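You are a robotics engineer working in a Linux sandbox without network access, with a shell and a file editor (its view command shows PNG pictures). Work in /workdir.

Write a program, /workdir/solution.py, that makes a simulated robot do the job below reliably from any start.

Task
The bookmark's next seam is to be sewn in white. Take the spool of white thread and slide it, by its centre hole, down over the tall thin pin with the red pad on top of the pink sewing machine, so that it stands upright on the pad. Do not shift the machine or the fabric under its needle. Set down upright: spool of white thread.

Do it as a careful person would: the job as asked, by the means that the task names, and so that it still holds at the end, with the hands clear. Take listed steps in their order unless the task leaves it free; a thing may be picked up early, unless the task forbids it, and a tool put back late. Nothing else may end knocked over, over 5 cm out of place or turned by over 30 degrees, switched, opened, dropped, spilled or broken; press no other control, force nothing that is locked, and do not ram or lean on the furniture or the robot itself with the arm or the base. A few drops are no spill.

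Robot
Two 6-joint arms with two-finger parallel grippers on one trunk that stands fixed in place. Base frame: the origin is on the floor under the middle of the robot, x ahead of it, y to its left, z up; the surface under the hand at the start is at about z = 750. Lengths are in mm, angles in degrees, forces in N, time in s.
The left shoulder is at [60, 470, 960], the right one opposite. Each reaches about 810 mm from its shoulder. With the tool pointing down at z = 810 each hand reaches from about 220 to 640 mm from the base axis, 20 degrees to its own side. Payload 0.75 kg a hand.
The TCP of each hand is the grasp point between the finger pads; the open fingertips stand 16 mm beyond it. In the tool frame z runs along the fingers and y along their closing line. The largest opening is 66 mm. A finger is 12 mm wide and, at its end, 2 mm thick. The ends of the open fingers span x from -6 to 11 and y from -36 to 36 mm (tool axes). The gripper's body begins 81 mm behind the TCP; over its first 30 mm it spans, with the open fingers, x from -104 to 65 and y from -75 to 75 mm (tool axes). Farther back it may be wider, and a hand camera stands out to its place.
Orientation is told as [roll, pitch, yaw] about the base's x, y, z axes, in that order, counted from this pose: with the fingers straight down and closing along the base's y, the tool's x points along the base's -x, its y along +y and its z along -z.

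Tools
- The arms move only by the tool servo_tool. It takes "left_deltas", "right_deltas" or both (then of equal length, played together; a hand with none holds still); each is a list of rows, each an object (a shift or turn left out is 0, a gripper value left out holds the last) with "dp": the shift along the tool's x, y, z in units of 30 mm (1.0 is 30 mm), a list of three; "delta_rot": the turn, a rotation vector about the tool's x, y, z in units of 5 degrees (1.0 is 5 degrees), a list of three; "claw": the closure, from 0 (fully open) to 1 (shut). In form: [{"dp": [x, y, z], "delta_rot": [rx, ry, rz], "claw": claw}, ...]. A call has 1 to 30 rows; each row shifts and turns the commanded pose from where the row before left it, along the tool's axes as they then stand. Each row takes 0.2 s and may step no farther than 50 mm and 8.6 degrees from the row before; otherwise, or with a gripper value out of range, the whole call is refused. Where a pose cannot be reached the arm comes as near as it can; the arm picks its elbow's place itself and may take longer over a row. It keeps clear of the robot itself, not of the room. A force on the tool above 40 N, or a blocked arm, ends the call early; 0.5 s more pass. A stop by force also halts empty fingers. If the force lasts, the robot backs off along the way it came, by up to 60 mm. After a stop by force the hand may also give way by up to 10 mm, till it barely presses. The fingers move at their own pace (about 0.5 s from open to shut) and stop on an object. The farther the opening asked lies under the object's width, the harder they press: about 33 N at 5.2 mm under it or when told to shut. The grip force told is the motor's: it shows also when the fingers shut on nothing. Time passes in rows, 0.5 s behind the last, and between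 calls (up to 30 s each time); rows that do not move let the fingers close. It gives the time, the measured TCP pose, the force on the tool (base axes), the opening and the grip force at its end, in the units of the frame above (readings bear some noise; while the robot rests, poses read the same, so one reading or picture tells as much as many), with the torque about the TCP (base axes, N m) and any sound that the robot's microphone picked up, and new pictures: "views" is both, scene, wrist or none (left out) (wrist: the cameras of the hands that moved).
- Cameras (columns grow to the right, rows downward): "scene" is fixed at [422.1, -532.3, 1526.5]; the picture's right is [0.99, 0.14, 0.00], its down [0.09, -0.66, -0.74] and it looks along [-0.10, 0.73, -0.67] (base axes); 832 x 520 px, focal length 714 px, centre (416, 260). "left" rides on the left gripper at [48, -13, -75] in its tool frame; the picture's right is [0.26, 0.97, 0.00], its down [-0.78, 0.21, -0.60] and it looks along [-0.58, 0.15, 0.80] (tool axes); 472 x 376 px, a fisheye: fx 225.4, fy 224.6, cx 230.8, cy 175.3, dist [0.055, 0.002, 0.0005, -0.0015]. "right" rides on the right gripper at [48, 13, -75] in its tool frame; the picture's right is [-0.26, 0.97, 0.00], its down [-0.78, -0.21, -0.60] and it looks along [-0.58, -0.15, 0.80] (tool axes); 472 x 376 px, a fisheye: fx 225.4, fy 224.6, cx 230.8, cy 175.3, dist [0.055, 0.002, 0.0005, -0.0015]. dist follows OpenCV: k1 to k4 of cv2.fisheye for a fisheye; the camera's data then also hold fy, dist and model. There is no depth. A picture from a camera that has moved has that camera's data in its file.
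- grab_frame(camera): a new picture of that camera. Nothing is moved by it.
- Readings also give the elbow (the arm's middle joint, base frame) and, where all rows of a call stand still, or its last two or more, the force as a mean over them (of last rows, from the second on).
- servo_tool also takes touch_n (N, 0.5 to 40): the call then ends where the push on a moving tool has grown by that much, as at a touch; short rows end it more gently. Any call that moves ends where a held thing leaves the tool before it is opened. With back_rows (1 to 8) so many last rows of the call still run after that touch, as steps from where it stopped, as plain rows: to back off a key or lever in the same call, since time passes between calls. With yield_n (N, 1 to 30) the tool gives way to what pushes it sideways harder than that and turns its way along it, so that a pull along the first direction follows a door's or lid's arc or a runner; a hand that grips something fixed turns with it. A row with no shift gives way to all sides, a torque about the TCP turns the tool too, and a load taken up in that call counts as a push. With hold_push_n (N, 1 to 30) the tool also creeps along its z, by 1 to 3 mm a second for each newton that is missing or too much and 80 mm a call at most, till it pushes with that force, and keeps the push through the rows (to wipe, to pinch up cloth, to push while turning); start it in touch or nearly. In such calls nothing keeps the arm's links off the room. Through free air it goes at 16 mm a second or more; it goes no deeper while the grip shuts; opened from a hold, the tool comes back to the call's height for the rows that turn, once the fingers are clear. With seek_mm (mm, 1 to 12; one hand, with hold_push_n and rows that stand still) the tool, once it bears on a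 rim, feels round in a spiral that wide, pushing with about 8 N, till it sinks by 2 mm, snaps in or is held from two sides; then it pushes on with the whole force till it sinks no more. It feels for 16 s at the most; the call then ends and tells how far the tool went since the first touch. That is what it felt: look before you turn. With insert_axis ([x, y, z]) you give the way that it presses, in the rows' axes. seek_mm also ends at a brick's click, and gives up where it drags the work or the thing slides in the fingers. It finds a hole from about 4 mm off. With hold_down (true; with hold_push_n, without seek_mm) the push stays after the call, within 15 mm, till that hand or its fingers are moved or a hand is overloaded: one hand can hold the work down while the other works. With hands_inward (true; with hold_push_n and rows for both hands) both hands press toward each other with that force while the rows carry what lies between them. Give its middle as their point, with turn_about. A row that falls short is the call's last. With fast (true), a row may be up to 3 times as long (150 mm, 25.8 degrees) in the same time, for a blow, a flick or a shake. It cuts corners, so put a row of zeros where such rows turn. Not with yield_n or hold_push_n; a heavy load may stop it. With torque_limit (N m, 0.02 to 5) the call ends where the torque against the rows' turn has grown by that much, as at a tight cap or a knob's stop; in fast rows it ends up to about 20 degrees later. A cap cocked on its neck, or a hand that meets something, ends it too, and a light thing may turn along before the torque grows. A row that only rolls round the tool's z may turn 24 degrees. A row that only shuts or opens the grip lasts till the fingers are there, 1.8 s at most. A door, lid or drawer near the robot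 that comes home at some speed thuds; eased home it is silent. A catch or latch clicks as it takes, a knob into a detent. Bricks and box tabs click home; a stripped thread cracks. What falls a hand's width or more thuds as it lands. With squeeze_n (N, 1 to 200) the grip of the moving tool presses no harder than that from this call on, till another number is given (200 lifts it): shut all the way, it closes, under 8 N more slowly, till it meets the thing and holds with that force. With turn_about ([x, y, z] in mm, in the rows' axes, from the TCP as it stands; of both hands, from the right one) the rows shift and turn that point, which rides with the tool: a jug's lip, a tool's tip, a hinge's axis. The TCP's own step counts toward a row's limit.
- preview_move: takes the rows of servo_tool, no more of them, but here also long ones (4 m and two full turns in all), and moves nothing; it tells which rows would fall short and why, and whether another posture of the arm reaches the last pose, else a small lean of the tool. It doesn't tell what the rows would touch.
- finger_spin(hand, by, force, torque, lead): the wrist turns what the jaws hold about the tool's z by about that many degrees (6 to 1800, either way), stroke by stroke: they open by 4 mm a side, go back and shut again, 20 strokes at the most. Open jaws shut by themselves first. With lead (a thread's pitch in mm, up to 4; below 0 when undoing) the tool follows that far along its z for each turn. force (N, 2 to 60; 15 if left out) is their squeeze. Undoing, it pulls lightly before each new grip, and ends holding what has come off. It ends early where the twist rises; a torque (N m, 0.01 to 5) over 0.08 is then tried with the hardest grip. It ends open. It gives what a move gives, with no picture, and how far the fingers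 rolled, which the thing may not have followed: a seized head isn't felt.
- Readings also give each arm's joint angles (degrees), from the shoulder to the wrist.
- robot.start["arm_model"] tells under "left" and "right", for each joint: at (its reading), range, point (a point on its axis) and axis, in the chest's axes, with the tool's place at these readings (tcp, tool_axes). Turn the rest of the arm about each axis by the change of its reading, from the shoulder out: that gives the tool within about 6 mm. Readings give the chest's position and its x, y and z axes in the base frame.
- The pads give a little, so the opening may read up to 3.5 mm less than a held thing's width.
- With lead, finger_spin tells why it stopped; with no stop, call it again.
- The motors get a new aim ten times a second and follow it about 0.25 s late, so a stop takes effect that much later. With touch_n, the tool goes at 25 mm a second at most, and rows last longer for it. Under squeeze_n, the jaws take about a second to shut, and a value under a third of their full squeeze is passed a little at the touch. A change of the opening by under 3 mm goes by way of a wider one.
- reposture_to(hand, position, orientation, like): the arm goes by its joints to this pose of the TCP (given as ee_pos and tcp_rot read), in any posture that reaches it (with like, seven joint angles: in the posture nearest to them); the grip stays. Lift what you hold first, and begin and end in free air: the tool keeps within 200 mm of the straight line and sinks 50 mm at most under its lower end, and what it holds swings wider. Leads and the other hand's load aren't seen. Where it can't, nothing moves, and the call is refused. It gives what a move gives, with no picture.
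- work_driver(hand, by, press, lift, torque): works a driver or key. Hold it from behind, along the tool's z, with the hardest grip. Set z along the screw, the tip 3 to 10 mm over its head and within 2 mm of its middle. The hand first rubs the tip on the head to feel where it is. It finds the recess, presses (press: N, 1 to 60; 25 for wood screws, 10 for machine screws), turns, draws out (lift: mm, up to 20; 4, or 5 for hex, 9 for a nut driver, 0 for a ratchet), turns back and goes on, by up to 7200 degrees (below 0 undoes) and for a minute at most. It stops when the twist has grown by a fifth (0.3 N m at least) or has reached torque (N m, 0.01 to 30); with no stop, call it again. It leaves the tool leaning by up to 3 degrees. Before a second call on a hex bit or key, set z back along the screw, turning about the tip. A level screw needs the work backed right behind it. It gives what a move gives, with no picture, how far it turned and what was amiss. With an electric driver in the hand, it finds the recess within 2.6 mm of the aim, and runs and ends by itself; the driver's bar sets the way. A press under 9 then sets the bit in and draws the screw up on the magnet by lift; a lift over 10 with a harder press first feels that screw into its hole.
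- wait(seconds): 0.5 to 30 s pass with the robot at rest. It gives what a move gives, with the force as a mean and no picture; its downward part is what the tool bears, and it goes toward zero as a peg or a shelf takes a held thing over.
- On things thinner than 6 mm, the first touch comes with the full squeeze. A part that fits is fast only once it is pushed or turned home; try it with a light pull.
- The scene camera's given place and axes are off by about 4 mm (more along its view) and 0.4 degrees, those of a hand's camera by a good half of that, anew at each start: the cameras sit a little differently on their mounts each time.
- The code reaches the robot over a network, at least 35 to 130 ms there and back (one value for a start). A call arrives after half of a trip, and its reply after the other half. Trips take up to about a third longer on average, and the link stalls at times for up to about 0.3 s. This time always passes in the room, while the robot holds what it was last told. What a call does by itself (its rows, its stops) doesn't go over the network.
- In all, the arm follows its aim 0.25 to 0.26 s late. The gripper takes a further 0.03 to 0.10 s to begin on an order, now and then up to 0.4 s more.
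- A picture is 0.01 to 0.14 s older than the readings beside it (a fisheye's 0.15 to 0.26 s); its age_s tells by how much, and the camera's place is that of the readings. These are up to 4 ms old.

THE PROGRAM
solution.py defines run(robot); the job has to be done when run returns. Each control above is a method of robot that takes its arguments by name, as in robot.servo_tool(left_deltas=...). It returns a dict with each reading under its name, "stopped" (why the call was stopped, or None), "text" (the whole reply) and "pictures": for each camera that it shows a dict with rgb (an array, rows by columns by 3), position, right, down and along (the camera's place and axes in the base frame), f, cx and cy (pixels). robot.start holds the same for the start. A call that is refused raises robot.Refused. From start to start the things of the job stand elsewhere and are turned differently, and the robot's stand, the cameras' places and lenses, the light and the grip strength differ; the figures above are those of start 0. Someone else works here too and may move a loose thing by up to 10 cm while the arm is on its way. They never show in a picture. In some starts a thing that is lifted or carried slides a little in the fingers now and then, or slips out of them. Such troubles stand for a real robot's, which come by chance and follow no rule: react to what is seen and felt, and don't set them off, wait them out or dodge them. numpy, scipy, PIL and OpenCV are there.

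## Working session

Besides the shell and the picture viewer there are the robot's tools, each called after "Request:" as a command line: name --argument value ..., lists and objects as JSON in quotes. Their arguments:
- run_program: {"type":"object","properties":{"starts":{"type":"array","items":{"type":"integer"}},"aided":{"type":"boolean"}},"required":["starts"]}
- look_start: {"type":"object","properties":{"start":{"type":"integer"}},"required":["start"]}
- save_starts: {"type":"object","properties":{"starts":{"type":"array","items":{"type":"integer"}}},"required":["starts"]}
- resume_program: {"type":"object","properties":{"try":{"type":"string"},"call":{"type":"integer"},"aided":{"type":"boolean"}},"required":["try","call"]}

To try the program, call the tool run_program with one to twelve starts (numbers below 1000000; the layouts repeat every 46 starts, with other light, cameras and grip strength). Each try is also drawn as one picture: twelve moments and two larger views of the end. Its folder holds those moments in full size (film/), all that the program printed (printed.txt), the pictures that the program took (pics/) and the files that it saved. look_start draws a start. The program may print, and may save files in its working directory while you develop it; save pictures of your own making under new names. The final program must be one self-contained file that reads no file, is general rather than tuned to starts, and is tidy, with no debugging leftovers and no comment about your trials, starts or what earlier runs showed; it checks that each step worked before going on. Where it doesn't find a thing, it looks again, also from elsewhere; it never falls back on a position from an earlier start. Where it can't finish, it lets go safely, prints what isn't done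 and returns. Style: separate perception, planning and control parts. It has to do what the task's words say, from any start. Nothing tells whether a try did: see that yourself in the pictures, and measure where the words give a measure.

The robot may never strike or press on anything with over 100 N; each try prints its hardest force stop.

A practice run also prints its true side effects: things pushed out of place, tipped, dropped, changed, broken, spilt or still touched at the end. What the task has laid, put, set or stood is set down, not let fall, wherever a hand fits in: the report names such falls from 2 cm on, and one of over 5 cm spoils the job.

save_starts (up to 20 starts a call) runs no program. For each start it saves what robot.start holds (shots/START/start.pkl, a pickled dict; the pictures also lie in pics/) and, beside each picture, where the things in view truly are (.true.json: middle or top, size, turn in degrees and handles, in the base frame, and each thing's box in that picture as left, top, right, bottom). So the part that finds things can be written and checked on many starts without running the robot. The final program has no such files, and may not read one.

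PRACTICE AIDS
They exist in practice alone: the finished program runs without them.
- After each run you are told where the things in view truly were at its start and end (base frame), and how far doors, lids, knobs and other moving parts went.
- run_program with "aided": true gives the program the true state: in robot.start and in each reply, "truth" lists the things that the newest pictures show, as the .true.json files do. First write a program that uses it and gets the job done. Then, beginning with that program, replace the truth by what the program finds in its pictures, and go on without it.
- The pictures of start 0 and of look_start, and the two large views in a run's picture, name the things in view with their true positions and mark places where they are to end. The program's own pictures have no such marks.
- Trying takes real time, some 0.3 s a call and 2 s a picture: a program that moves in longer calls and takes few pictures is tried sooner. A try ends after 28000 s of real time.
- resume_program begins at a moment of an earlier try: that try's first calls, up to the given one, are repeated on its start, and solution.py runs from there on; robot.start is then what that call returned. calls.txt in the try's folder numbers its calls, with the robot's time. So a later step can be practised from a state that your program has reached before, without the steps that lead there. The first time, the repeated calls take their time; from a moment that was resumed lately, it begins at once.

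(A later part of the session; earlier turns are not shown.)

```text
truly, at the end (base frame, mm): spool of white thread middle [472.0, 109.0, 990.0], turned 44.0 degrees; spool pin top [472.0, 110.0, 969.0], turned -90.0 degrees; thread take-up lever middle [439.0, 167.0, 942.0], turned to 0.2 degrees (shut 0.0, open 60.0); thread tension knob middle [417.0, 150.0, 924.0], turned to 135.0 degrees (shut 0.0, open 270.0); spindle cap middle [417.0, 101.0, 925.0], turned -90.0 degrees; top thread bobbin middle [425.0, 101.0, 924.0], turned -90.0 degrees; bobbin winder spindle middle [472.0, 68.0, 974.0], turned to -0.0 degrees (shut 0.0, open 360.0); dotted fabric piece middle [461.0, 215.0, 801.0], its own corners [[418.0, 255.0, 794.0], [418.0, 173.0, 804.0], [506.0, 173.0, 804.0], [505.0, 254.0, 789.0]], 96% lying open; sewing light button middle [435.0, 58.0, 930.0], slid to -0.0 (shut 0.0, open 2.0); floral fabric piece middle [463.0, 215.0, 800.0], its own corners [[419.0, 254.0, 788.0], [419.0, 174.0, 803.0], [507.0, 174.0, 803.0], [506.0, 254.0, 787.0]], 98% lying open; presser foot middle [476.0, 179.0, 820.0], slid to 0.5 (shut 0.0, open 7.0); bobbin cover middle [435.0, 180.0, 802.0], slid to 0.0 (shut 0.0, open 34.0); checked cotton middle [495.0, -375.0, 764.0], its own corners [[412.0, -272.0, 768.0], [409.0, -466.0, 763.0], [566.0, -473.0, 763.0], [569.0, -279.0, 764.0]], 100% lying open; speed switch middle [429.0, 49.0, 905.0], slid to 0.0 (shut 0.0, open 10.0); wool pressing mat middle [490.0, -370.0, 756.0], turned -90.0 degrees; sewing machine middle [465.0, 129.0, 879.0], turned -90.0 degrees
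truly, parts that move: thread tension knob turns from 0 (shut) to 270 (open) degrees: 135 at the start, 135 to 135 on the way, 135 at the end; bobbin winder spindle turns from 0 (shut) to 360 (open) degrees: -0 at the start, -0 to -0 on the way, -0 at the end; handwheel turns from 0 (shut) to 360 (open) degrees: -0 at the start, -0 to -0 on the way, -0 at the end; start and stop button slides from 0 (shut) to 2 (open) mm: -0 at the start, -0 to -0 on the way, -0 at the end; bobbin cover slides from 0 (shut) to 34 (open) mm: 0 at the start, 0 to 0 on the way, 0 at the end; presser foot slides from 0 (shut) to 7 (open) mm: 0.5 at the start, 0.5 to 0.6 on the way, 0.5 at the end; speed switch slides from 0 (shut) to 10 (open) mm: 0 at the start, 0 to 0 on the way, 0 at the end; sewing light button slides from 0 (shut) to 2 (open) mm: -0 at the start, -0 to -0 on the way, -0 at the end
Trying again: the spool is no longer where it was
Done: the spool of white thread stands on the pad, over the pin.

start 1051: the program ran to its end; ended at 122 s after 130 calls; force stops 0; side effects: none; picture: runs/029_start1051/film.png
truly, at the start (base frame, mm): spool of white thread middle [379.0, -168.0, 771.0], turned -37.0 degrees; spool pin top [572.0, 10.0, 969.0], turned -90.0 degrees; thread tension knob middle [516.0, 50.0, 924.0], turned to 135.0 degrees (shut 0.0, open 270.0); spindle cap middle [517.0, 1.0, 925.0], turned -90.0 degrees; top thread bobbin middle [525.0, 1.0, 924.0], turned -90.0 degrees; sewing light button middle [535.0, -42.0, 930.0], slid to -0.0 (shut 0.0, open 2.0); bobbin winder spindle middle [572.0, -32.0, 974.0], turned to -0.0 degrees (shut 0.0, open 360.0); speed switch middle [528.0, -51.0, 905.0], slid to 0.0 (shut 0.0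, open 10.0); handwheel middle [566.0, -93.0, 908.0], turned to -0.0 degrees (shut 0.0, open 360.0); start and stop button middle [521.0, -50.0, 854.0], slid to -0.0 (shut 0.0, open 2.0); bobbin cover middle [535.0, 80.0, 802.0], slid to 0.0 (shut 0.0, open 34.0); sewing machine middle [564.0, 29.0, 879.0], turned -90.0 degrees; presser foot lever middle [608.0, 77.0, 859.0], turned to -0.0 degrees (shut 0.0, open 75.0); presser foot middle [575.0, 79.0, 820.0], slid to 0.5 (shut 0.0, open 7.0); lint brush middle [491.0, -166.0, 754.0], turned -82.0 degrees; dotted fabric piece middle [561.0, 114.0, 802.0], its own corners [[517.0, 155.0, 795.0], [517.0, 73.0, 804.0], [605.0, 73.0, 804.0], [605.0, 154.0, 790.0]], 96% lying open
truly, at the end (base frame, mm): spool of white thread middle [573.0, 10.0, 990.0], turned -14.0 degrees; spool pin top [572.0, 10.0, 969.0], turned -90.0 degrees; handwheel middle [566.0, -93.0, 908.0], turned to -0.0 degrees (shut 0.0, open 360.0); thread take-up lever middle [538.0, 67.0, 941.0], turned to 0.3 degrees (shut 0.0, open 60.0); sewing light button middle [535.0, -42.0, 930.0], slid to -0.0 (shut 0.0, open 2.0); speed switch middle [528.0, -51.0, 905.0], slid to 0.0 (shut 0.0, open 10.0); thread tension knob middle [516.0, 50.0, 924.0], turned to 135.0 degrees (shut 0.0, open 270.0); bobbin winder spindle middle [572.0, -32.0, 974.0], turned to -0.0 degrees (shut 0.0, open 360.0); spindle cap middle [517.0, 1.0, 925.0], turned -90.0 degrees; lint brush middle [491.0, -166.0, 754.0], turned -82.0 degrees; start and stop button middle [521.0, -50.0, 854.0], slid to -0.0 (shut 0.0, open 2.0); top thread bobbin middle [525.0, 1.0, 924.0], turned -90.0 degrees
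truly, parts that move: thread tension knob turns from 0 (shut) to 270 (open) degrees: 135 at the start, 135 to 135 on the way, 135 at the end; sewing light button slides from 0 (shut) to 2 (open) mm: -0 at the start, -0 to -0 on the way, -0 at the end; bobbin winder spindle turns from 0 (shut) to 360 (open) degrees: -0 at the start, -0 to -0 on the way, -0 at the end; speed switch slides from 0 (shut) to 10 (open) mm: 0 at the start, 0 to 0 on the way, 0 at the end; handwheel turns from 0 (shut) to 360 (open) degrees: -0 at the start, -0 to -0 on the way, -0 at the end; start and stop button slides from 0 (shut) to 2 (open) mm: -0 at the start, -0 to -0 on the way, -0 at the end; bobbin cover slides from 0 (shut) to 34 (open) mm: 0 at the start, 0 to 0 on the way, 0 at the end; presser foot lever turns from 0 (shut) to 75 (open) degrees: -0 at the start, -0 to -0 on the way, -0 at the end
Done: the spool of white thread stands on the pad, over the pin.

start 1052: the program ran to its end; ended at 100 s after 118 calls; force stops 0; side effects: none; picture: runs/029_start1052/film.png
truly, at the start (base frame, mm): spool of white thread middle [341.0, -30.0, 771.0], turned 17.0 degrees; spool pin top [522.0, 110.0, 969.0], turned -90.0 degrees; thread tension knob middle [466.0, 150.0, 924.0], turned to 135.0 degrees (shut 0.0, open 270.0); spindle cap middle [467.0, 101.0, 925.0], turned -90.0 degrees; top thread bobbin middle [475.0, 101.0, 924.0], turned -90.0 degrees; bobbin winder spindle middle [522.0, 68.0, 974.0], turned to -0.0 degrees (shut 0.0, open 360.0); handwheel middle [516.0, 7.0, 908.0], turned to -0.0 degrees (shut 0.0, open 360.0); sewing machine middle [514.0, 129.0, 879.0], turned -90.0 degrees; bobbin cover middle [484.0, 180.0, 802.0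], slid to 0.0 (shut 0.0, open 34.0); presser foot middle [525.0, 179.0, 820.0], slid to 0.5 (shut 0.0, open 7.0); dotted fabric piece middle [511.0, 214.0, 802.0], its own corners [[467.0, 255.0, 795.0], [467.0, 173.0, 804.0], [555.0, 173.0, 804.0], [554.0, 254.0, 790.0]], 96% lying open; lint brush middle [441.0, -66.0, 754.0], turned -82.0 degrees
truly, at the end (base frame, mm): spool of white thread middle [523.0, 110.0, 990.0], turned 35.0 degrees; spool pin top [522.0, 110.0, 969.0], turned -90.0 degrees; thread take-up lever middle [489.0, 168.0, 942.0], turned to 0.2 degrees (shut 0.0, open 60.0); thread tension knob middle [467.0, 150.0, 924.0], turned to 135.0 degrees (shut 0.0, open 270.0); spindle cap middle [467.0, 101.0, 925.0], turned -90.0 degrees; top thread bobbin middle [475.0, 101.0, 924.0], turned -90.0 degrees; bobbin winder spindle middle [522.0, 68.0, 974.0], turned to -0.0 degrees (shut 0.0, open 360.0); sewing light button middle [485.0, 58.0, 930.0], slid to -0.0 (shut 0.0, open 2.0); dotted fabric piece middle [511.0, 214.0, 802.0], its own corners [[467.0, 255.0, 794.0], [468.0, 173.0, 804.0], [555.0, 173.0, 804.0], [555.0, 254.0, 790.0]], 96% lying open; floral fabric piece middle [513.0, 215.0, 800.0], its own corners [[468.0, 254.0, 788.0], [469.0, 174.0, 803.0], [557.0, 174.0, 803.0], [556.0, 255.0, 788.0]], 98% lying open; bobbin cover middle [485.0, 180.0, 802.0], slid to 0.0 (shut 0.0, open 34.0); speed switch middle [479.0, 49.0, 905.0], slid to 0.0 (shut 0.0, open 10.0); checked cotton middle [545.0, -375.0, 764.0], its own corners [[462.0, -272.0, 768.0], [459.0, -466.0, 763.0], [616.0, -473.0, 763.0], [619.0, -279.0, 764.0]], 100% lying open; wool pressing mat middle [540.0, -370.0, 756.0], turned -90.0 degrees; sewing machine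 middle [515.0, 129.0, 879.0], turned -90.0 degrees; start and stop button middle [471.0, 50.0, 854.0], slid to -0.0 (shut 0.0, open 2.0)
truly, parts that move: thread tension knob turns from 0 (shut) to 270 (open) degrees: 135 at the start, 135 to 135 on the way, 135 at the end; bobbin winder spindle turns from 0 (shut) to 360 (open) degrees: -0 at the start, -0 to -0 on the way, -0 at the end; handwheel turns from 0 (shut) to 360 (open) degrees: -0 at the start, -0 to -0 on the way, -0 at the end; bobbin cover slides from 0 (shut) to 34 (open) mm: 0 at the start, 0 to 0 on the way, 0 at the end; presser foot slides from 0 (shut) to 7 (open) mm: 0.5 at the start, 0.5 to 0.5 on the way, 0.5 at the end; start and stop button slides from 0 (shut) to 2 (open) mm: -0 at the start, -0 to -0 on the way, -0 at the end; sewing light button slides from 0 (shut) to 2 (open) mm: -0 at the start, -0 to -0 on the way, -0 at the end; speed switch slides from 0 (shut) to 10 (open) mm: 0 at the start, 0 to 0 on the way, 0 at the end
Done: the spool of white thread stands on the pad, over the pin.

start 1053: the program ran to its end; ended at 118 s after 137 calls; force stops 0; side effects: none; picture: runs/029_start1053/film.png
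truly, at the start (base frame, mm): spool of white thread middle [249.0, 23.0, 771.0], turned -118.0 degrees; spool pin top [522.0, 60.0, 969.0], turned -90.0 degrees; thread tension knob middle [466.0, 100.0, 924.0], turned to 135.0 degrees (shut 0.0, open 270.0); spindle cap middle [467.0, 51.0, 925.0], turned -90.0 degrees; top thread bobbin middle [475.0, 51.0, 924.0], turned -90.0 degrees; bobbin winder spindle middle [522.0, 18.0, 974.0], turned to -0.0 degrees (shut 0.0, open 360.0); handwheel middle [516.0, -43.0, 908.0], turned to -0.0 degrees (shut 0.0, open 360.0); start and stop button middle [471.0, 0.0, 854.0], slid to -0.0 (shut 0.0, open 2.0); bobbin cover middle [484.0, 130.0, 802.0], slid to 0.0 (shut 0.0, open 34.0); sewing machine middle [514.0, 79.0, 879.0], turned -90.0 degrees; presser foot middle [525.0, 129.0, 820.0], slid to 0.5 (shut 0.0, open 7.0); dotted fabric piece middle [511.0, 164.0, 802.0], its own corners [[467.0, 205.0, 795.0], [467.0, 123.0, 804.0], [555.0, 123.0, 804.0], [554.0, 204.0, 790.0]], 96% lying open; lint brush middle [441.0, -116.0, 754.0], turned -82.0 degrees
truly, at the end (base frame, mm): spool of white thread middle [522.0, 61.0, 990.0], turned -44.0 degrees; spool pin top [523.0, 61.0, 969.0], turned -89.0 degrees; thread take-up lever middle [489.0, 118.0, 941.0], turned to 0.4 degrees (shut 0.0, open 60.0); thread tension knob middle [467.0, 100.0, 924.0], turned to 135.0 degrees (shut 0.0, open 270.0); spindle cap middle [468.0, 51.0, 925.0], turned -89.0 degrees; top thread bobbin middle [476.0, 51.0, 924.0], turned -89.0 degrees; dotted fabric piece middle [511.0, 165.0, 802.0], its own corners [[467.0, 205.0, 794.0], [467.0, 123.0, 804.0], [555.0, 124.0, 804.0], [554.0, 205.0, 790.0]], 97% lying open; floral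 fabric piece middle [512.0, 166.0, 800.0], its own corners [[468.0, 204.0, 788.0], [469.0, 124.0, 803.0], [557.0, 125.0, 803.0], [556.0, 205.0, 789.0]], 99% lying open; checked cotton middle [545.0, -425.0, 764.0], its own corners [[462.0, -322.0, 768.0], [459.0, -516.0, 763.0], [616.0, -523.0, 763.0], [619.0, -329.0, 764.0]], 100% lying open; bobbin winder spindle middle [524.0, 19.0, 974.0], turned to -0.0 degrees (shut 0.0, open 360.0); wool pressing mat middle [540.0, -420.0, 756.0], turned -90.0 degrees; bobbin cover middle [485.0, 130.0, 802.0], slid to 0.0 (shut 0.0, open 34.0); handwheel middle [518.0, -42.0, 908.0], turned to -0.0 degrees (shut 0.0, open 360.0); presser foot middle [526.0, 130.0, 820.0], slid to 0.5 (shut 0.0, open 7.0); sewing light button middle [486.0, 8.0, 930.0], slid to -0.0 (shut 0.0, open 2.0)
truly, parts that move: thread tension knob turns from 0 (shut) to 270 (open) degrees: 135 at the start, 135 to 135 on the way, 135 at the end; bobbin winder spindle turns from 0 (shut) to 360 (open) degrees: -0 at the start, -0 to -0 on the way, -0 at the end; handwheel turns from 0 (shut) to 360 (open) degrees: -0 at the start, -0 to -0 on the way, -0 at the end; start and stop button slides from 0 (shut) to 2 (open) mm: -0 at the start, -0 to -0 on the way, -0 at the end; bobbin cover slides from 0 (shut) to 34 (open) mm: 0 at the start, 0 to 0 on the way, 0 at the end; presser foot slides from 0 (shut) to 7 (open) mm: 0.5 at the start, 0.5 to 0.5 on the way, 0.5 at the end; speed switch slides from 0 (shut) to 10 (open) mm: 0 at the start, 0 to 0 on the way, 0 at the end; thread take-up lever turns from 0 (shut) to 60 (open) degrees: 0 at the start, 0 to 0.4 on the way, 0.4 at the end
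Done: the spool of white thread stands on the pad, over the pin.

start 1054: the program ran to its end; ended at 328 s after 248 calls; force stops 0; side effects: none; picture: runs/029_start1054/film.png
truly, at the start (base frame, mm): spool of white thread middle [276.0, -158.0, 771.0], turned 18.0 degrees; spool pin top [482.0, -327.0, 969.0], turned -135.0 degrees; bobbin winder spindle middle [453.0, -356.0, 974.0], turned to -0.0 degrees (shut 0.0, open 360.0); handwheel middle [405.0, -395.0, 908.0], turned to -0.0 degrees (shut 0.0, open 360.0); spindle cap middle [437.0, -294.0, 925.0], turned -135.0 degrees; top thread bobbin middle [442.0, -300.0, 924.0], turned -135.0 degrees; thread tension knob middle [471.0, -259.0, 924.0], turned to 135.0 degrees (shut 0.0, open 270.0); start and stop button middle [404.0, -333.0, 854.0], slid to -0.0 (shut 0.0, open 2.0); sewing machine middle [490.0, -308.0, 879.0], turned -135.0 degrees; lint brush middle [300.0, -394.0, 754.0], turned -127.0 degrees; presser foot middle [533.0, -280.0, 820.0], slid to 0.5 (shut 0.0, open 7.0); bobbin cover middle [505.0, -251.0, 802.0], slid to 0.0 (shut 0.0, open 34.0); dotted fabric piece middle [548.0, -245.0, 802.0], its own corners [[546.0, -185.0, 795.0], [488.0, -243.0, 804.0], [550.0, -305.0, 804.0], [607.0, -248.0, 790.0]], 96% lying open
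truly, at the end (base frame, mm): spool of white thread middle [482.0, -326.0, 990.0], turned -8.0 degrees; spool pin top [482.0, -327.0, 969.0], turned -135.0 degrees; bobbin winder spindle middle [453.0, -356.0, 974.0], turned to -0.0 degrees (shut 0.0, open 360.0); sewing light button middle [419.0, -337.0, 930.0], slid to -0.0 (shut 0.0, open 2.0); handwheel middle [405.0, -395.0, 908.0], turned to -0.0 degrees (shut 0.0, open 360.0); speed switch middle [408.0, -339.0, 905.0], slid to 0.0 (shut 0.0, open 10.0); spindle cap middle [437.0, -294.0, 925.0], turned -135.0 degrees; top thread bobbin middle [443.0, -300.0, 924.0], turned -135.0 degrees; thread tension knob middle [471.0, -259.0, 924.0], turned to 135.0 degrees (shut 0.0, open 270.0); start and stop button middle [404.0, -333.0, 854.0], slid to -0.0 (shut 0.0, open 2.0); sewing machine middle [490.0, -308.0, 879.0], turned -135.0 degrees; needle bar middle [529.0, -277.0, 854.0], slid to 0.2 (shut 0.0, open 15.0); lint brush middle [300.0, -394.0, 754.0], turned -127.0 degrees; presser foot middle [533.0, -280.0, 820.0], slid to 0.5 (shut 0.0, open 7.0); bobbin cover middle [505.0, -251.0, 802.0], slid to -0.0 (shut 0.0, open 34.0); dotted fabric piece middle [548.0, -245.0, 802.0], its own corners [[546.0, -185.0, 794.0], [488.0, -243.0, 804.0], [550.0, -305.0, 804.0], [607.0, -248.0, 789.0]], 97% lying open
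truly, parts that move: bobbin winder spindle turns from 0 (shut) to 360 (open) degrees: -0 at the start, -0 to -0 on the way, -0 at the end; handwheel turns from 0 (shut) to 360 (open) degrees: -0 at the start, -0 to -0 on the way, -0 at the end; thread tension knob turns from 0 (shut) to 270 (open) degrees: 135 at the start, 135 to 135 on the way, 135 at the end; start and stop button slides from 0 (shut) to 2 (open) mm: -0 at the start, -0 to -0 on the way, -0 at the end; presser foot slides from 0 (shut) to 7 (open) mm: 0.5 at the start, 0.4 to 0.6 on the way, 0.5 at the end; bobbin cover slides from 0 (shut) to 34 (open) mm: 0 at the start, 0 to 0 on the way, -0 at the end; sewing light button slides from 0 (shut) to 2 (open) mm: -0 at the start, -0 to -0 on the way, -0 at the end; needle bar slides from 0 (shut) to 15 (open) mm: 0.1 at the start, -0.1 to 0.6 on the way, 0.2 at the end
Trying again: the spool has slid in the fingers
Trying again: the spool is no longer where it was
Done: the spool of white thread stands on the pad, over the pin.

start 1055: the program ran to its end; ended at 198 s after 200 calls; force stops 0; side effects: none; picture: runs/029_start1055/film.png
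truly, at the start (base frame, mm): spool of white thread middle [306.0, -51.0, 771.0], turned -3.0 degrees; spool pin top [472.0, 60.0, 969.0], turned -90.0 degrees; thread tension knob middle [416.0, 100.0, 924.0], turned to 135.0 degrees (shut 0.0, open 270.0); spindle cap middle [417.0, 51.0, 925.0], turned -90.0 degrees; top thread bobbin middle [425.0, 51.0, 924.0], turned -90.0 degrees; bobbin winder spindle middle [472.0, 18.0, 974.0], turned to -0.0 degrees (shut 0.0, open 360.0); sewing light button middle [435.0, 8.0, 930.0], slid to -0.0 (shut 0.0, open 2.0); handwheel middle [466.0, -43.0, 908.0], turned to -0.0 degrees (shut 0.0, open 360.0); speed switch middle [428.0, -1.0, 905.0], slid to 0.0 (shut 0.0, open 10.0); start and stop button middle [421.0, 0.0, 854.0], slid to -0.0 (shut 0.0, open 2.0); needle bar middle [470.0, 129.0, 854.0], slid to 0.1 (shut 0.0, open 15.0); sewing machine middle [464.0, 79.0, 879.0], turned -90.0 degrees; bobbin cover middle [435.0, 130.0, 802.0], slid to 0.0 (shut 0.0, open 34.0); presser foot middle [475.0, 129.0, 820.0], slid to 0.5 (shut 0.0, open 7.0); lint brush middle [391.0, -116.0, 754.0], turned -82.0 degrees; dotted fabric piece middle [461.0, 164.0, 802.0], its own corners [[417.0, 205.0, 795.0], [417.0, 123.0, 804.0], [505.0, 123.0, 804.0], [505.0, 204.0, 790.0]], 96% lying open
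truly, at the end (base frame, mm): spool of white thread middle [473.0, 60.0, 990.0], turned -83.0 degrees; spool pin top [472.0, 60.0, 969.0], turned -90.0 degrees; thread take-up lever middle [439.0, 117.0, 942.0], turned to -0.0 degrees (shut 0.0, open 60.0); thread tension knob middle [416.0, 100.0, 924.0], turned to 135.0 degrees (shut 0.0, open 270.0); spindle cap middle [417.0, 51.0, 925.0], turned -90.0 degrees; needle bar middle [470.0, 129.0, 854.0], slid to -0.0 (shut 0.0, open 15.0); top thread bobbin middle [425.0, 51.0, 924.0], turned -90.0 degrees; checked cotton middle [495.0, -425.0, 764.0], its own corners [[412.0, -322.0, 768.0], [409.0, -516.0, 763.0], [566.0, -523.0, 763.0], [569.0, -329.0, 764.0]], 100% lying open; wool pressing mat middle [490.0, -420.0, 756.0], turned -90.0 degrees; dotted fabric piece middle [461.0, 164.0, 802.0], its own corners [[417.0, 205.0, 794.0], [417.0, 123.0, 804.0], [505.0, 123.0, 804.0], [505.0, 204.0, 790.0]], 96% lying open; floral fabric piece middle [462.0, 165.0, 800.0], its own corners [[418.0, 204.0, 788.0], [418.0, 124.0, 803.0], [506.0, 124.0, 803.0], [506.0, 204.0, 788.0]], 98% lying open; bobbin winder spindle middle [472.0, 18.0, 974.0], turned to -0.0 degrees (shut 0.0, open 360.0); presser foot middle [476.0, 129.0, 820.0], slid to 0.5 (shut 0.0, open 7.0); bobbin cover middle [435.0, 130.0, 802.0], slid to 0.0 (shut 0.0, open 34.0); handwheel middle [466.0, -43.0, 908.0], turned to -0.0 degrees (shut 0.0, open 360.0); pin dish middle [530.0, 430.0, 756.0], turned -90.0 degrees
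truly, parts that move: thread tension knob turns from 0 (shut) to 270 (open) degrees: 135 at the start, 135 to 135 on the way, 135 at the end; bobbin winder spindle turns from 0 (shut) to 360 (open) degrees: -0 at the start, -0 to -0 on the way, -0 at the end; sewing light button slides from 0 (shut) to 2 (open) mm: -0 at the start, -0 to -0 on the way, -0 at the end; handwheel turns from 0 (shut) to 360 (open) degrees: -0 at the start, -0 to -0 on the way, -0 at the end; speed switch slides from 0 (shut) to 10 (open) mm: 0 at the start, 0 to 0 on the way, 0 at the end; start and stop button slides from 0 (shut) to 2 (open) mm: -0 at the start, -0 to -0 on the way, -0 at the end; needle bar slides from 0 (shut) to 15 (open) mm: 0.1 at the start, -0.1 to 0.6 on the way, -0 at the end; bobbin cover slides from 0 (shut) to 34 (open) mm: 0 at the start, 0 to 0 on the way, 0 at the end
Trying again: the spool is no longer where it was
Done: the spool of white thread stands on the pad, over the pin.

start 1056: the program ran to its end; ended at 153 s after 150 calls; force stops 0; side effects: none; picture: runs/029_start1056/film.png
truly, at the start (base frame, mm): spool of white thread middle [386.0, -107.0, 771.0], turned -166.0 degrees; spool pin top [522.0, 60.0, 969.0], turned -90.0 degrees; thread tension knob middle [466.0, 100.0, 924.0], turned to 135.0 degrees (shut 0.0, open 270.0); spindle cap middle [467.0, 51.0, 925.0], turned -90.0 degrees; top thread bobbin middle [475.0, 51.0, 924.0], turned -90.0 degrees; sewing light button middle [485.0, 8.0, 930.0], slid to -0.0 (shut 0.0, open 2.0); bobbin winder spindle middle [522.0, 18.0, 974.0], turned to -0.0 degrees (shut 0.0, open 360.0); speed switch middle [478.0, -1.0, 905.0], slid to 0.0 (shut 0.0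, open 10.0); handwheel middle [516.0, -43.0, 908.0], turned to -0.0 degrees (shut 0.0, open 360.0); start and stop button middle [471.0, 0.0, 854.0], slid to -0.0 (shut 0.0, open 2.0); sewing machine middle [514.0, 79.0, 879.0], turned -90.0 degrees; bobbin cover middle [485.0, 130.0, 802.0], slid to 0.0 (shut 0.0, open 34.0); presser foot lever middle [558.0, 127.0, 859.0], turned to -0.0 degrees (shut 0.0, open 75.0); presser foot middle [525.0, 129.0, 820.0], slid to 0.5 (shut 0.0, open 7.0); lint brush middle [441.0, -116.0, 754.0], turned -82.0 degrees; dotted fabric piece middle [511.0, 164.0, 802.0], its own corners [[467.0, 205.0, 795.0], [467.0, 123.0, 804.0], [555.0, 123.0, 804.0], [555.0, 204.0, 790.0]], 96% lying open
truly, at the end (base frame, mm): spool of white thread middle [523.0, 59.0, 990.0], turned -137.0 degrees; spool pin top [522.0, 60.0, 969.0], turned -90.0 degrees; thread take-up lever middle [488.0, 117.0, 942.0], turned to 0.1 degrees (shut 0.0, open 60.0); thread tension knob middle [466.0, 100.0, 924.0], turned to 135.0 degrees (shut 0.0, open 270.0); spindle cap middle [467.0, 51.0, 925.0], turned -90.0 degrees; top thread bobbin middle [475.0, 51.0, 924.0], turned -90.0 degrees; checked cotton middle [545.0, -425.0, 764.0], its own corners [[462.0, -322.0, 768.0], [459.0, -516.0, 763.0], [616.0, -523.0, 763.0], [619.0, -329.0, 764.0]], 100% lying open; dotted fabric piece middle [511.0, 164.0, 802.0], its own corners [[467.0, 205.0, 794.0], [467.0, 123.0, 804.0], [555.0, 123.0, 804.0], [554.0, 204.0, 790.0]], 98% lying open; floral fabric piece middle [512.0, 165.0, 800.0], its own corners [[468.0, 204.0, 788.0], [468.0, 124.0, 803.0], [556.0, 124.0, 803.0], [556.0, 204.0, 788.0]], 98% lying open; wool pressing mat middle [540.0, -420.0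, 756.0], turned -90.0 degrees; presser foot lever middle [558.0, 127.0, 859.0], turned to -0.0 degrees (shut 0.0, open 75.0); bobbin winder spindle middle [522.0, 18.0, 974.0], turned to -0.0 degrees (shut 0.0, open 360.0); bobbin cover middle [485.0, 130.0, 802.0], slid to 0.0 (shut 0.0, open 34.0); presser foot middle [525.0, 129.0, 820.0], slid to 0.5 (shut 0.0, open 7.0); handwheel middle [516.0, -43.0, 908.0], turned to -0.0 degrees (shut 0.0, open 360.0); sewing light button middle [485.0, 8.0, 930.0], slid to -0.0 (shut 0.0, open 2.0)
truly, parts that move: thread tension knob turns from 0 (shut) to 270 (open) degrees: 135 at the start, 135 to 135 on the way, 135 at the end; sewing light button slides from 0 (shut) to 2 (open) mm: -0 at the start, -0 to -0 on the way, -0 at the end; bobbin winder spindle turns from 0 (shut) to 360 (open) degrees: -0 at the start, -0 to -0 on the way, -0 at the end; speed switch slides from 0 (shut) to 10 (open) mm: 0 at the start, 0 to 0 on the way, 0 at the end; handwheel turns from 0 (shut) to 360 (open) degrees: -0 at the start, -0 to -0 on the way, -0 at the end; start and stop button slides from 0 (shut) to 2 (open) mm: -0 at the start, -0 to -0 on the way, -0 at the end; bobbin cover slides from 0 (shut) to 34 (open) mm: 0 at the start, 0 to 0 on the way, 0 at the end; presser foot lever turns from 0 (shut) to 75 (open) degrees: -0 at the start, -0 to -0 on the way, -0 at the end
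Trying again: the spool is no longer where it was
Done: the spool of white thread stands on the pad, over the pin.

start 1057: the program ran to its end; ended at 110 s after 128 calls; force stops 0; side effects: none; picture: runs/029_start1057/film.png
truly, at the start (base frame, mm): spool of white thread middle [331.0, 40.0, 771.0], turned -94.0 degrees; spool pin top [472.0, 60.0, 969.0], turned -90.0 degrees; thread tension knob middle [416.0, 100.0, 924.0], turned to 135.0 degrees (shut 0.0, open 270.0); bobbin winder spindle middle [472.0, 18.0, 974.0], turned to -0.0 degrees (shut 0.0, open 360.0); spindle cap middle [417.0, 51.0, 925.0], turned -90.0 degrees; top thread bobbin middle [425.0, 51.0, 924.0], turned -90.0 degrees; handwheel middle [466.0, -43.0, 908.0], turned to -0.0 degrees (shut 0.0, open 360.0); start and stop button middle [421.0, 0.0, 854.0], slid to -0.0 (shut 0.0, open 2.0); presser foot lever middle [508.0, 127.0, 859.0], turned to -0.0 degrees (shut 0.0, open 75.0); bobbin cover middle [435.0, 130.0, 802.0], slid to 0.0 (shut 0.0, open 34.0); presser foot middle [475.0, 129.0, 820.0], slid to 0.5 (shut 0.0, open 7.0); dotted fabric piece middle [461.0, 164.0, 802.0], its own corners [[417.0, 205.0, 795.0], [417.0, 123.0, 804.0], [505.0, 123.0, 804.0], [505.0, 204.0, 790.0]], 96% lying open; sewing machine middle [464.0, 79.0, 879.0], turned -90.0 degrees; floral fabric piece middle [462.0, 165.0, 800.0], its own corners [[418.0, 204.0, 788.0], [418.0, 124.0, 803.0], [506.0, 124.0, 803.0], [506.0, 204.0, 789.0]], 98% lying open; lint brush middle [391.0, -116.0, 754.0], turned -82.0 degrees
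truly, at the end (base frame, mm): spool of white thread middle [473.0, 59.0, 990.0], turned -78.0 degrees; spool pin top [472.0, 60.0, 969.0], turned -90.0 degrees; thread take-up lever middle [438.0, 117.0, 941.0], turned to 0.4 degrees (shut 0.0, open 60.0); thread tension knob middle [416.0, 100.0, 924.0], turned to 135.0 degrees (shut 0.0, open 270.0); spindle cap middle [417.0, 51.0, 925.0], turned -90.0 degrees; top thread bobbin middle [425.0, 51.0, 924.0], turned -90.0 degrees; presser foot lever middle [508.0, 127.0, 859.0], turned to -0.0 degrees (shut 0.0, open 75.0); checked cotton middle [495.0, -425.0, 764.0], its own corners [[412.0, -322.0, 768.0], [409.0, -516.0, 763.0], [566.0, -523.0, 763.0], [569.0, -329.0, 764.0]], 100% lying open; dotted fabric piece middle [461.0, 164.0, 802.0], its own corners [[417.0, 205.0, 795.0], [417.0, 123.0, 804.0], [505.0, 123.0, 804.0], [505.0, 204.0, 790.0]], 96% lying open; floral fabric piece middle [462.0, 165.0, 800.0], its own corners [[418.0, 204.0, 788.0], [418.0, 124.0, 803.0], [506.0, 124.0, 803.0], [506.0, 204.0, 788.0]], 98% lying open; wool pressing mat middle [490.0, -420.0, 756.0], turned -90.0 degrees; bobbin winder spindle middle [472.0, 18.0, 974.0], turned to 0.0 degrees (shut 0.0, open 360.0); presser foot middle [475.0, 129.0, 820.0], slid to 0.5 (shut 0.0, open 7.0); bobbin cover middle [435.0, 130.0, 802.0], slid to 0.0 (shut 0.0, open 34.0); handwheel middle [466.0, -43.0, 908.0], turned to 0.0 degrees (shut 0.0, open 360.0); sewing light button middle [435.0, 8.0, 930.0], slid to -0.0 (shut 0.0, open 2.0)
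truly, parts that move: thread tension knob turns from 0 (shut) to 270 (open) degrees: 135 at the start, 135 to 135 on the way, 135 at the end; bobbin winder spindle turns from 0 (shut) to 360 (open) degrees: -0 at the start, -0 to -0 on the way, 0 at the end; handwheel turns from 0 (shut) to 360 (open) degrees: -0 at the start, -0 to -0 on the way, 0 at the end; start and stop button slides from 0 (shut) to 2 (open) mm: -0 at the start, -0 to -0 on the way, -0 at the end; presser foot lever turns from 0 (shut) to 75 (open) degrees: -0 at the start, -0 to -0 on the way, -0 at the end; bobbin cover slides from 0 (shut) to 34 (open) mm: 0 at the start, 0 to 0 on the way, 0 at the end; presser foot slides from 0 (shut) to 7 (open) mm: 0.5 at the start, 0.5 to 0.5 on the way, 0.5 at the end; needle bar slides from 0 (shut) to 15 (open) mm: 0.1 at the start, 0.1 to 0.1 on the way, 0.1 at the end
Done: the spool of white thread stands on the pad, over the pin.
```

View /workdir/runs/029_start1053/film.png

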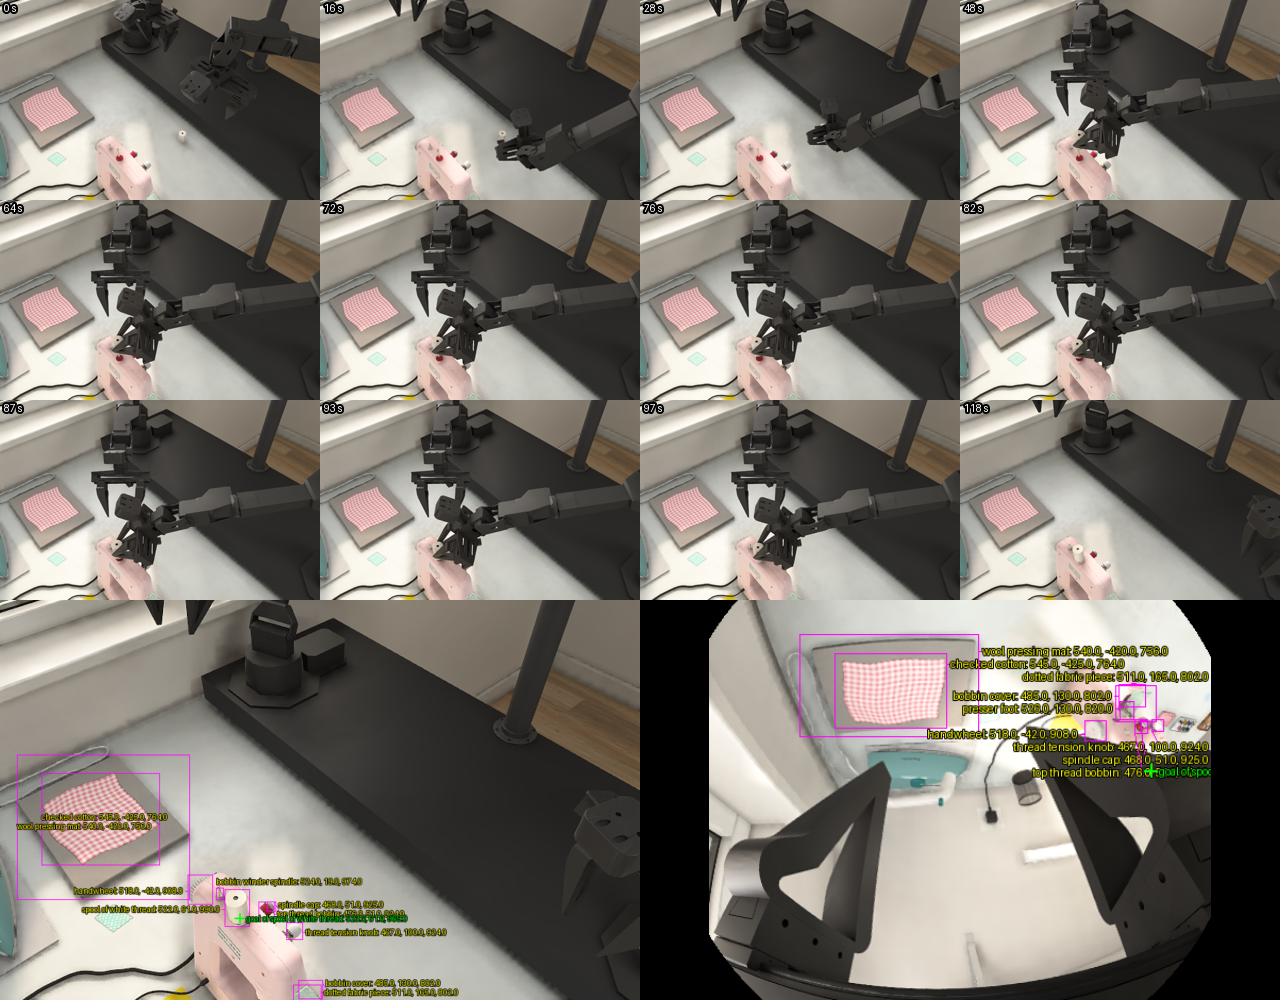

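View /workdir/runs/029_start1054/film.png

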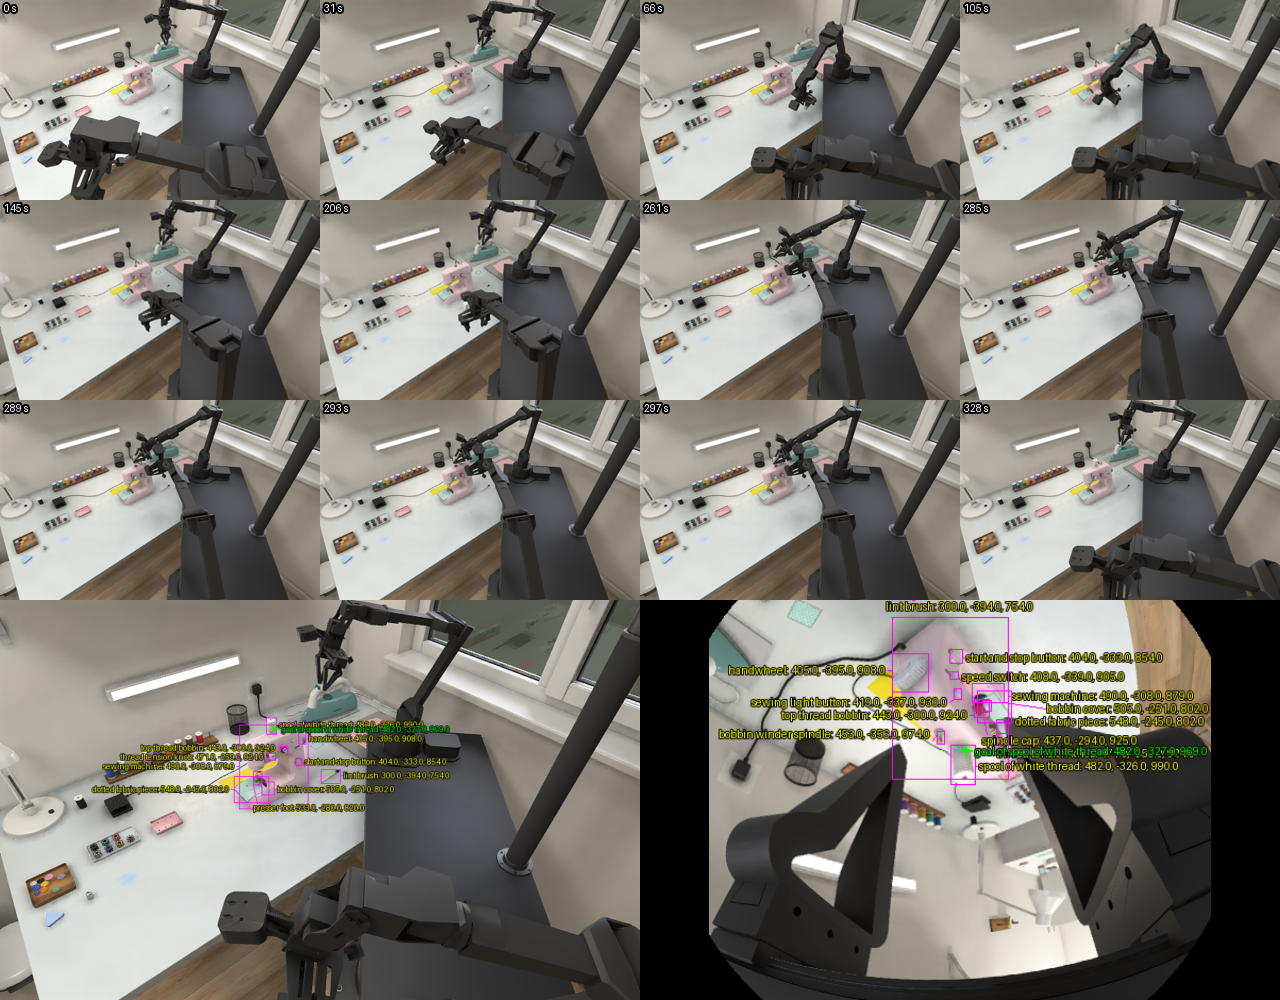

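```bash
cd /workdir && md5sum solution.py
```

```text
b7ca4d3f2e9675ab169e4d3ba203df58  solution.py
```

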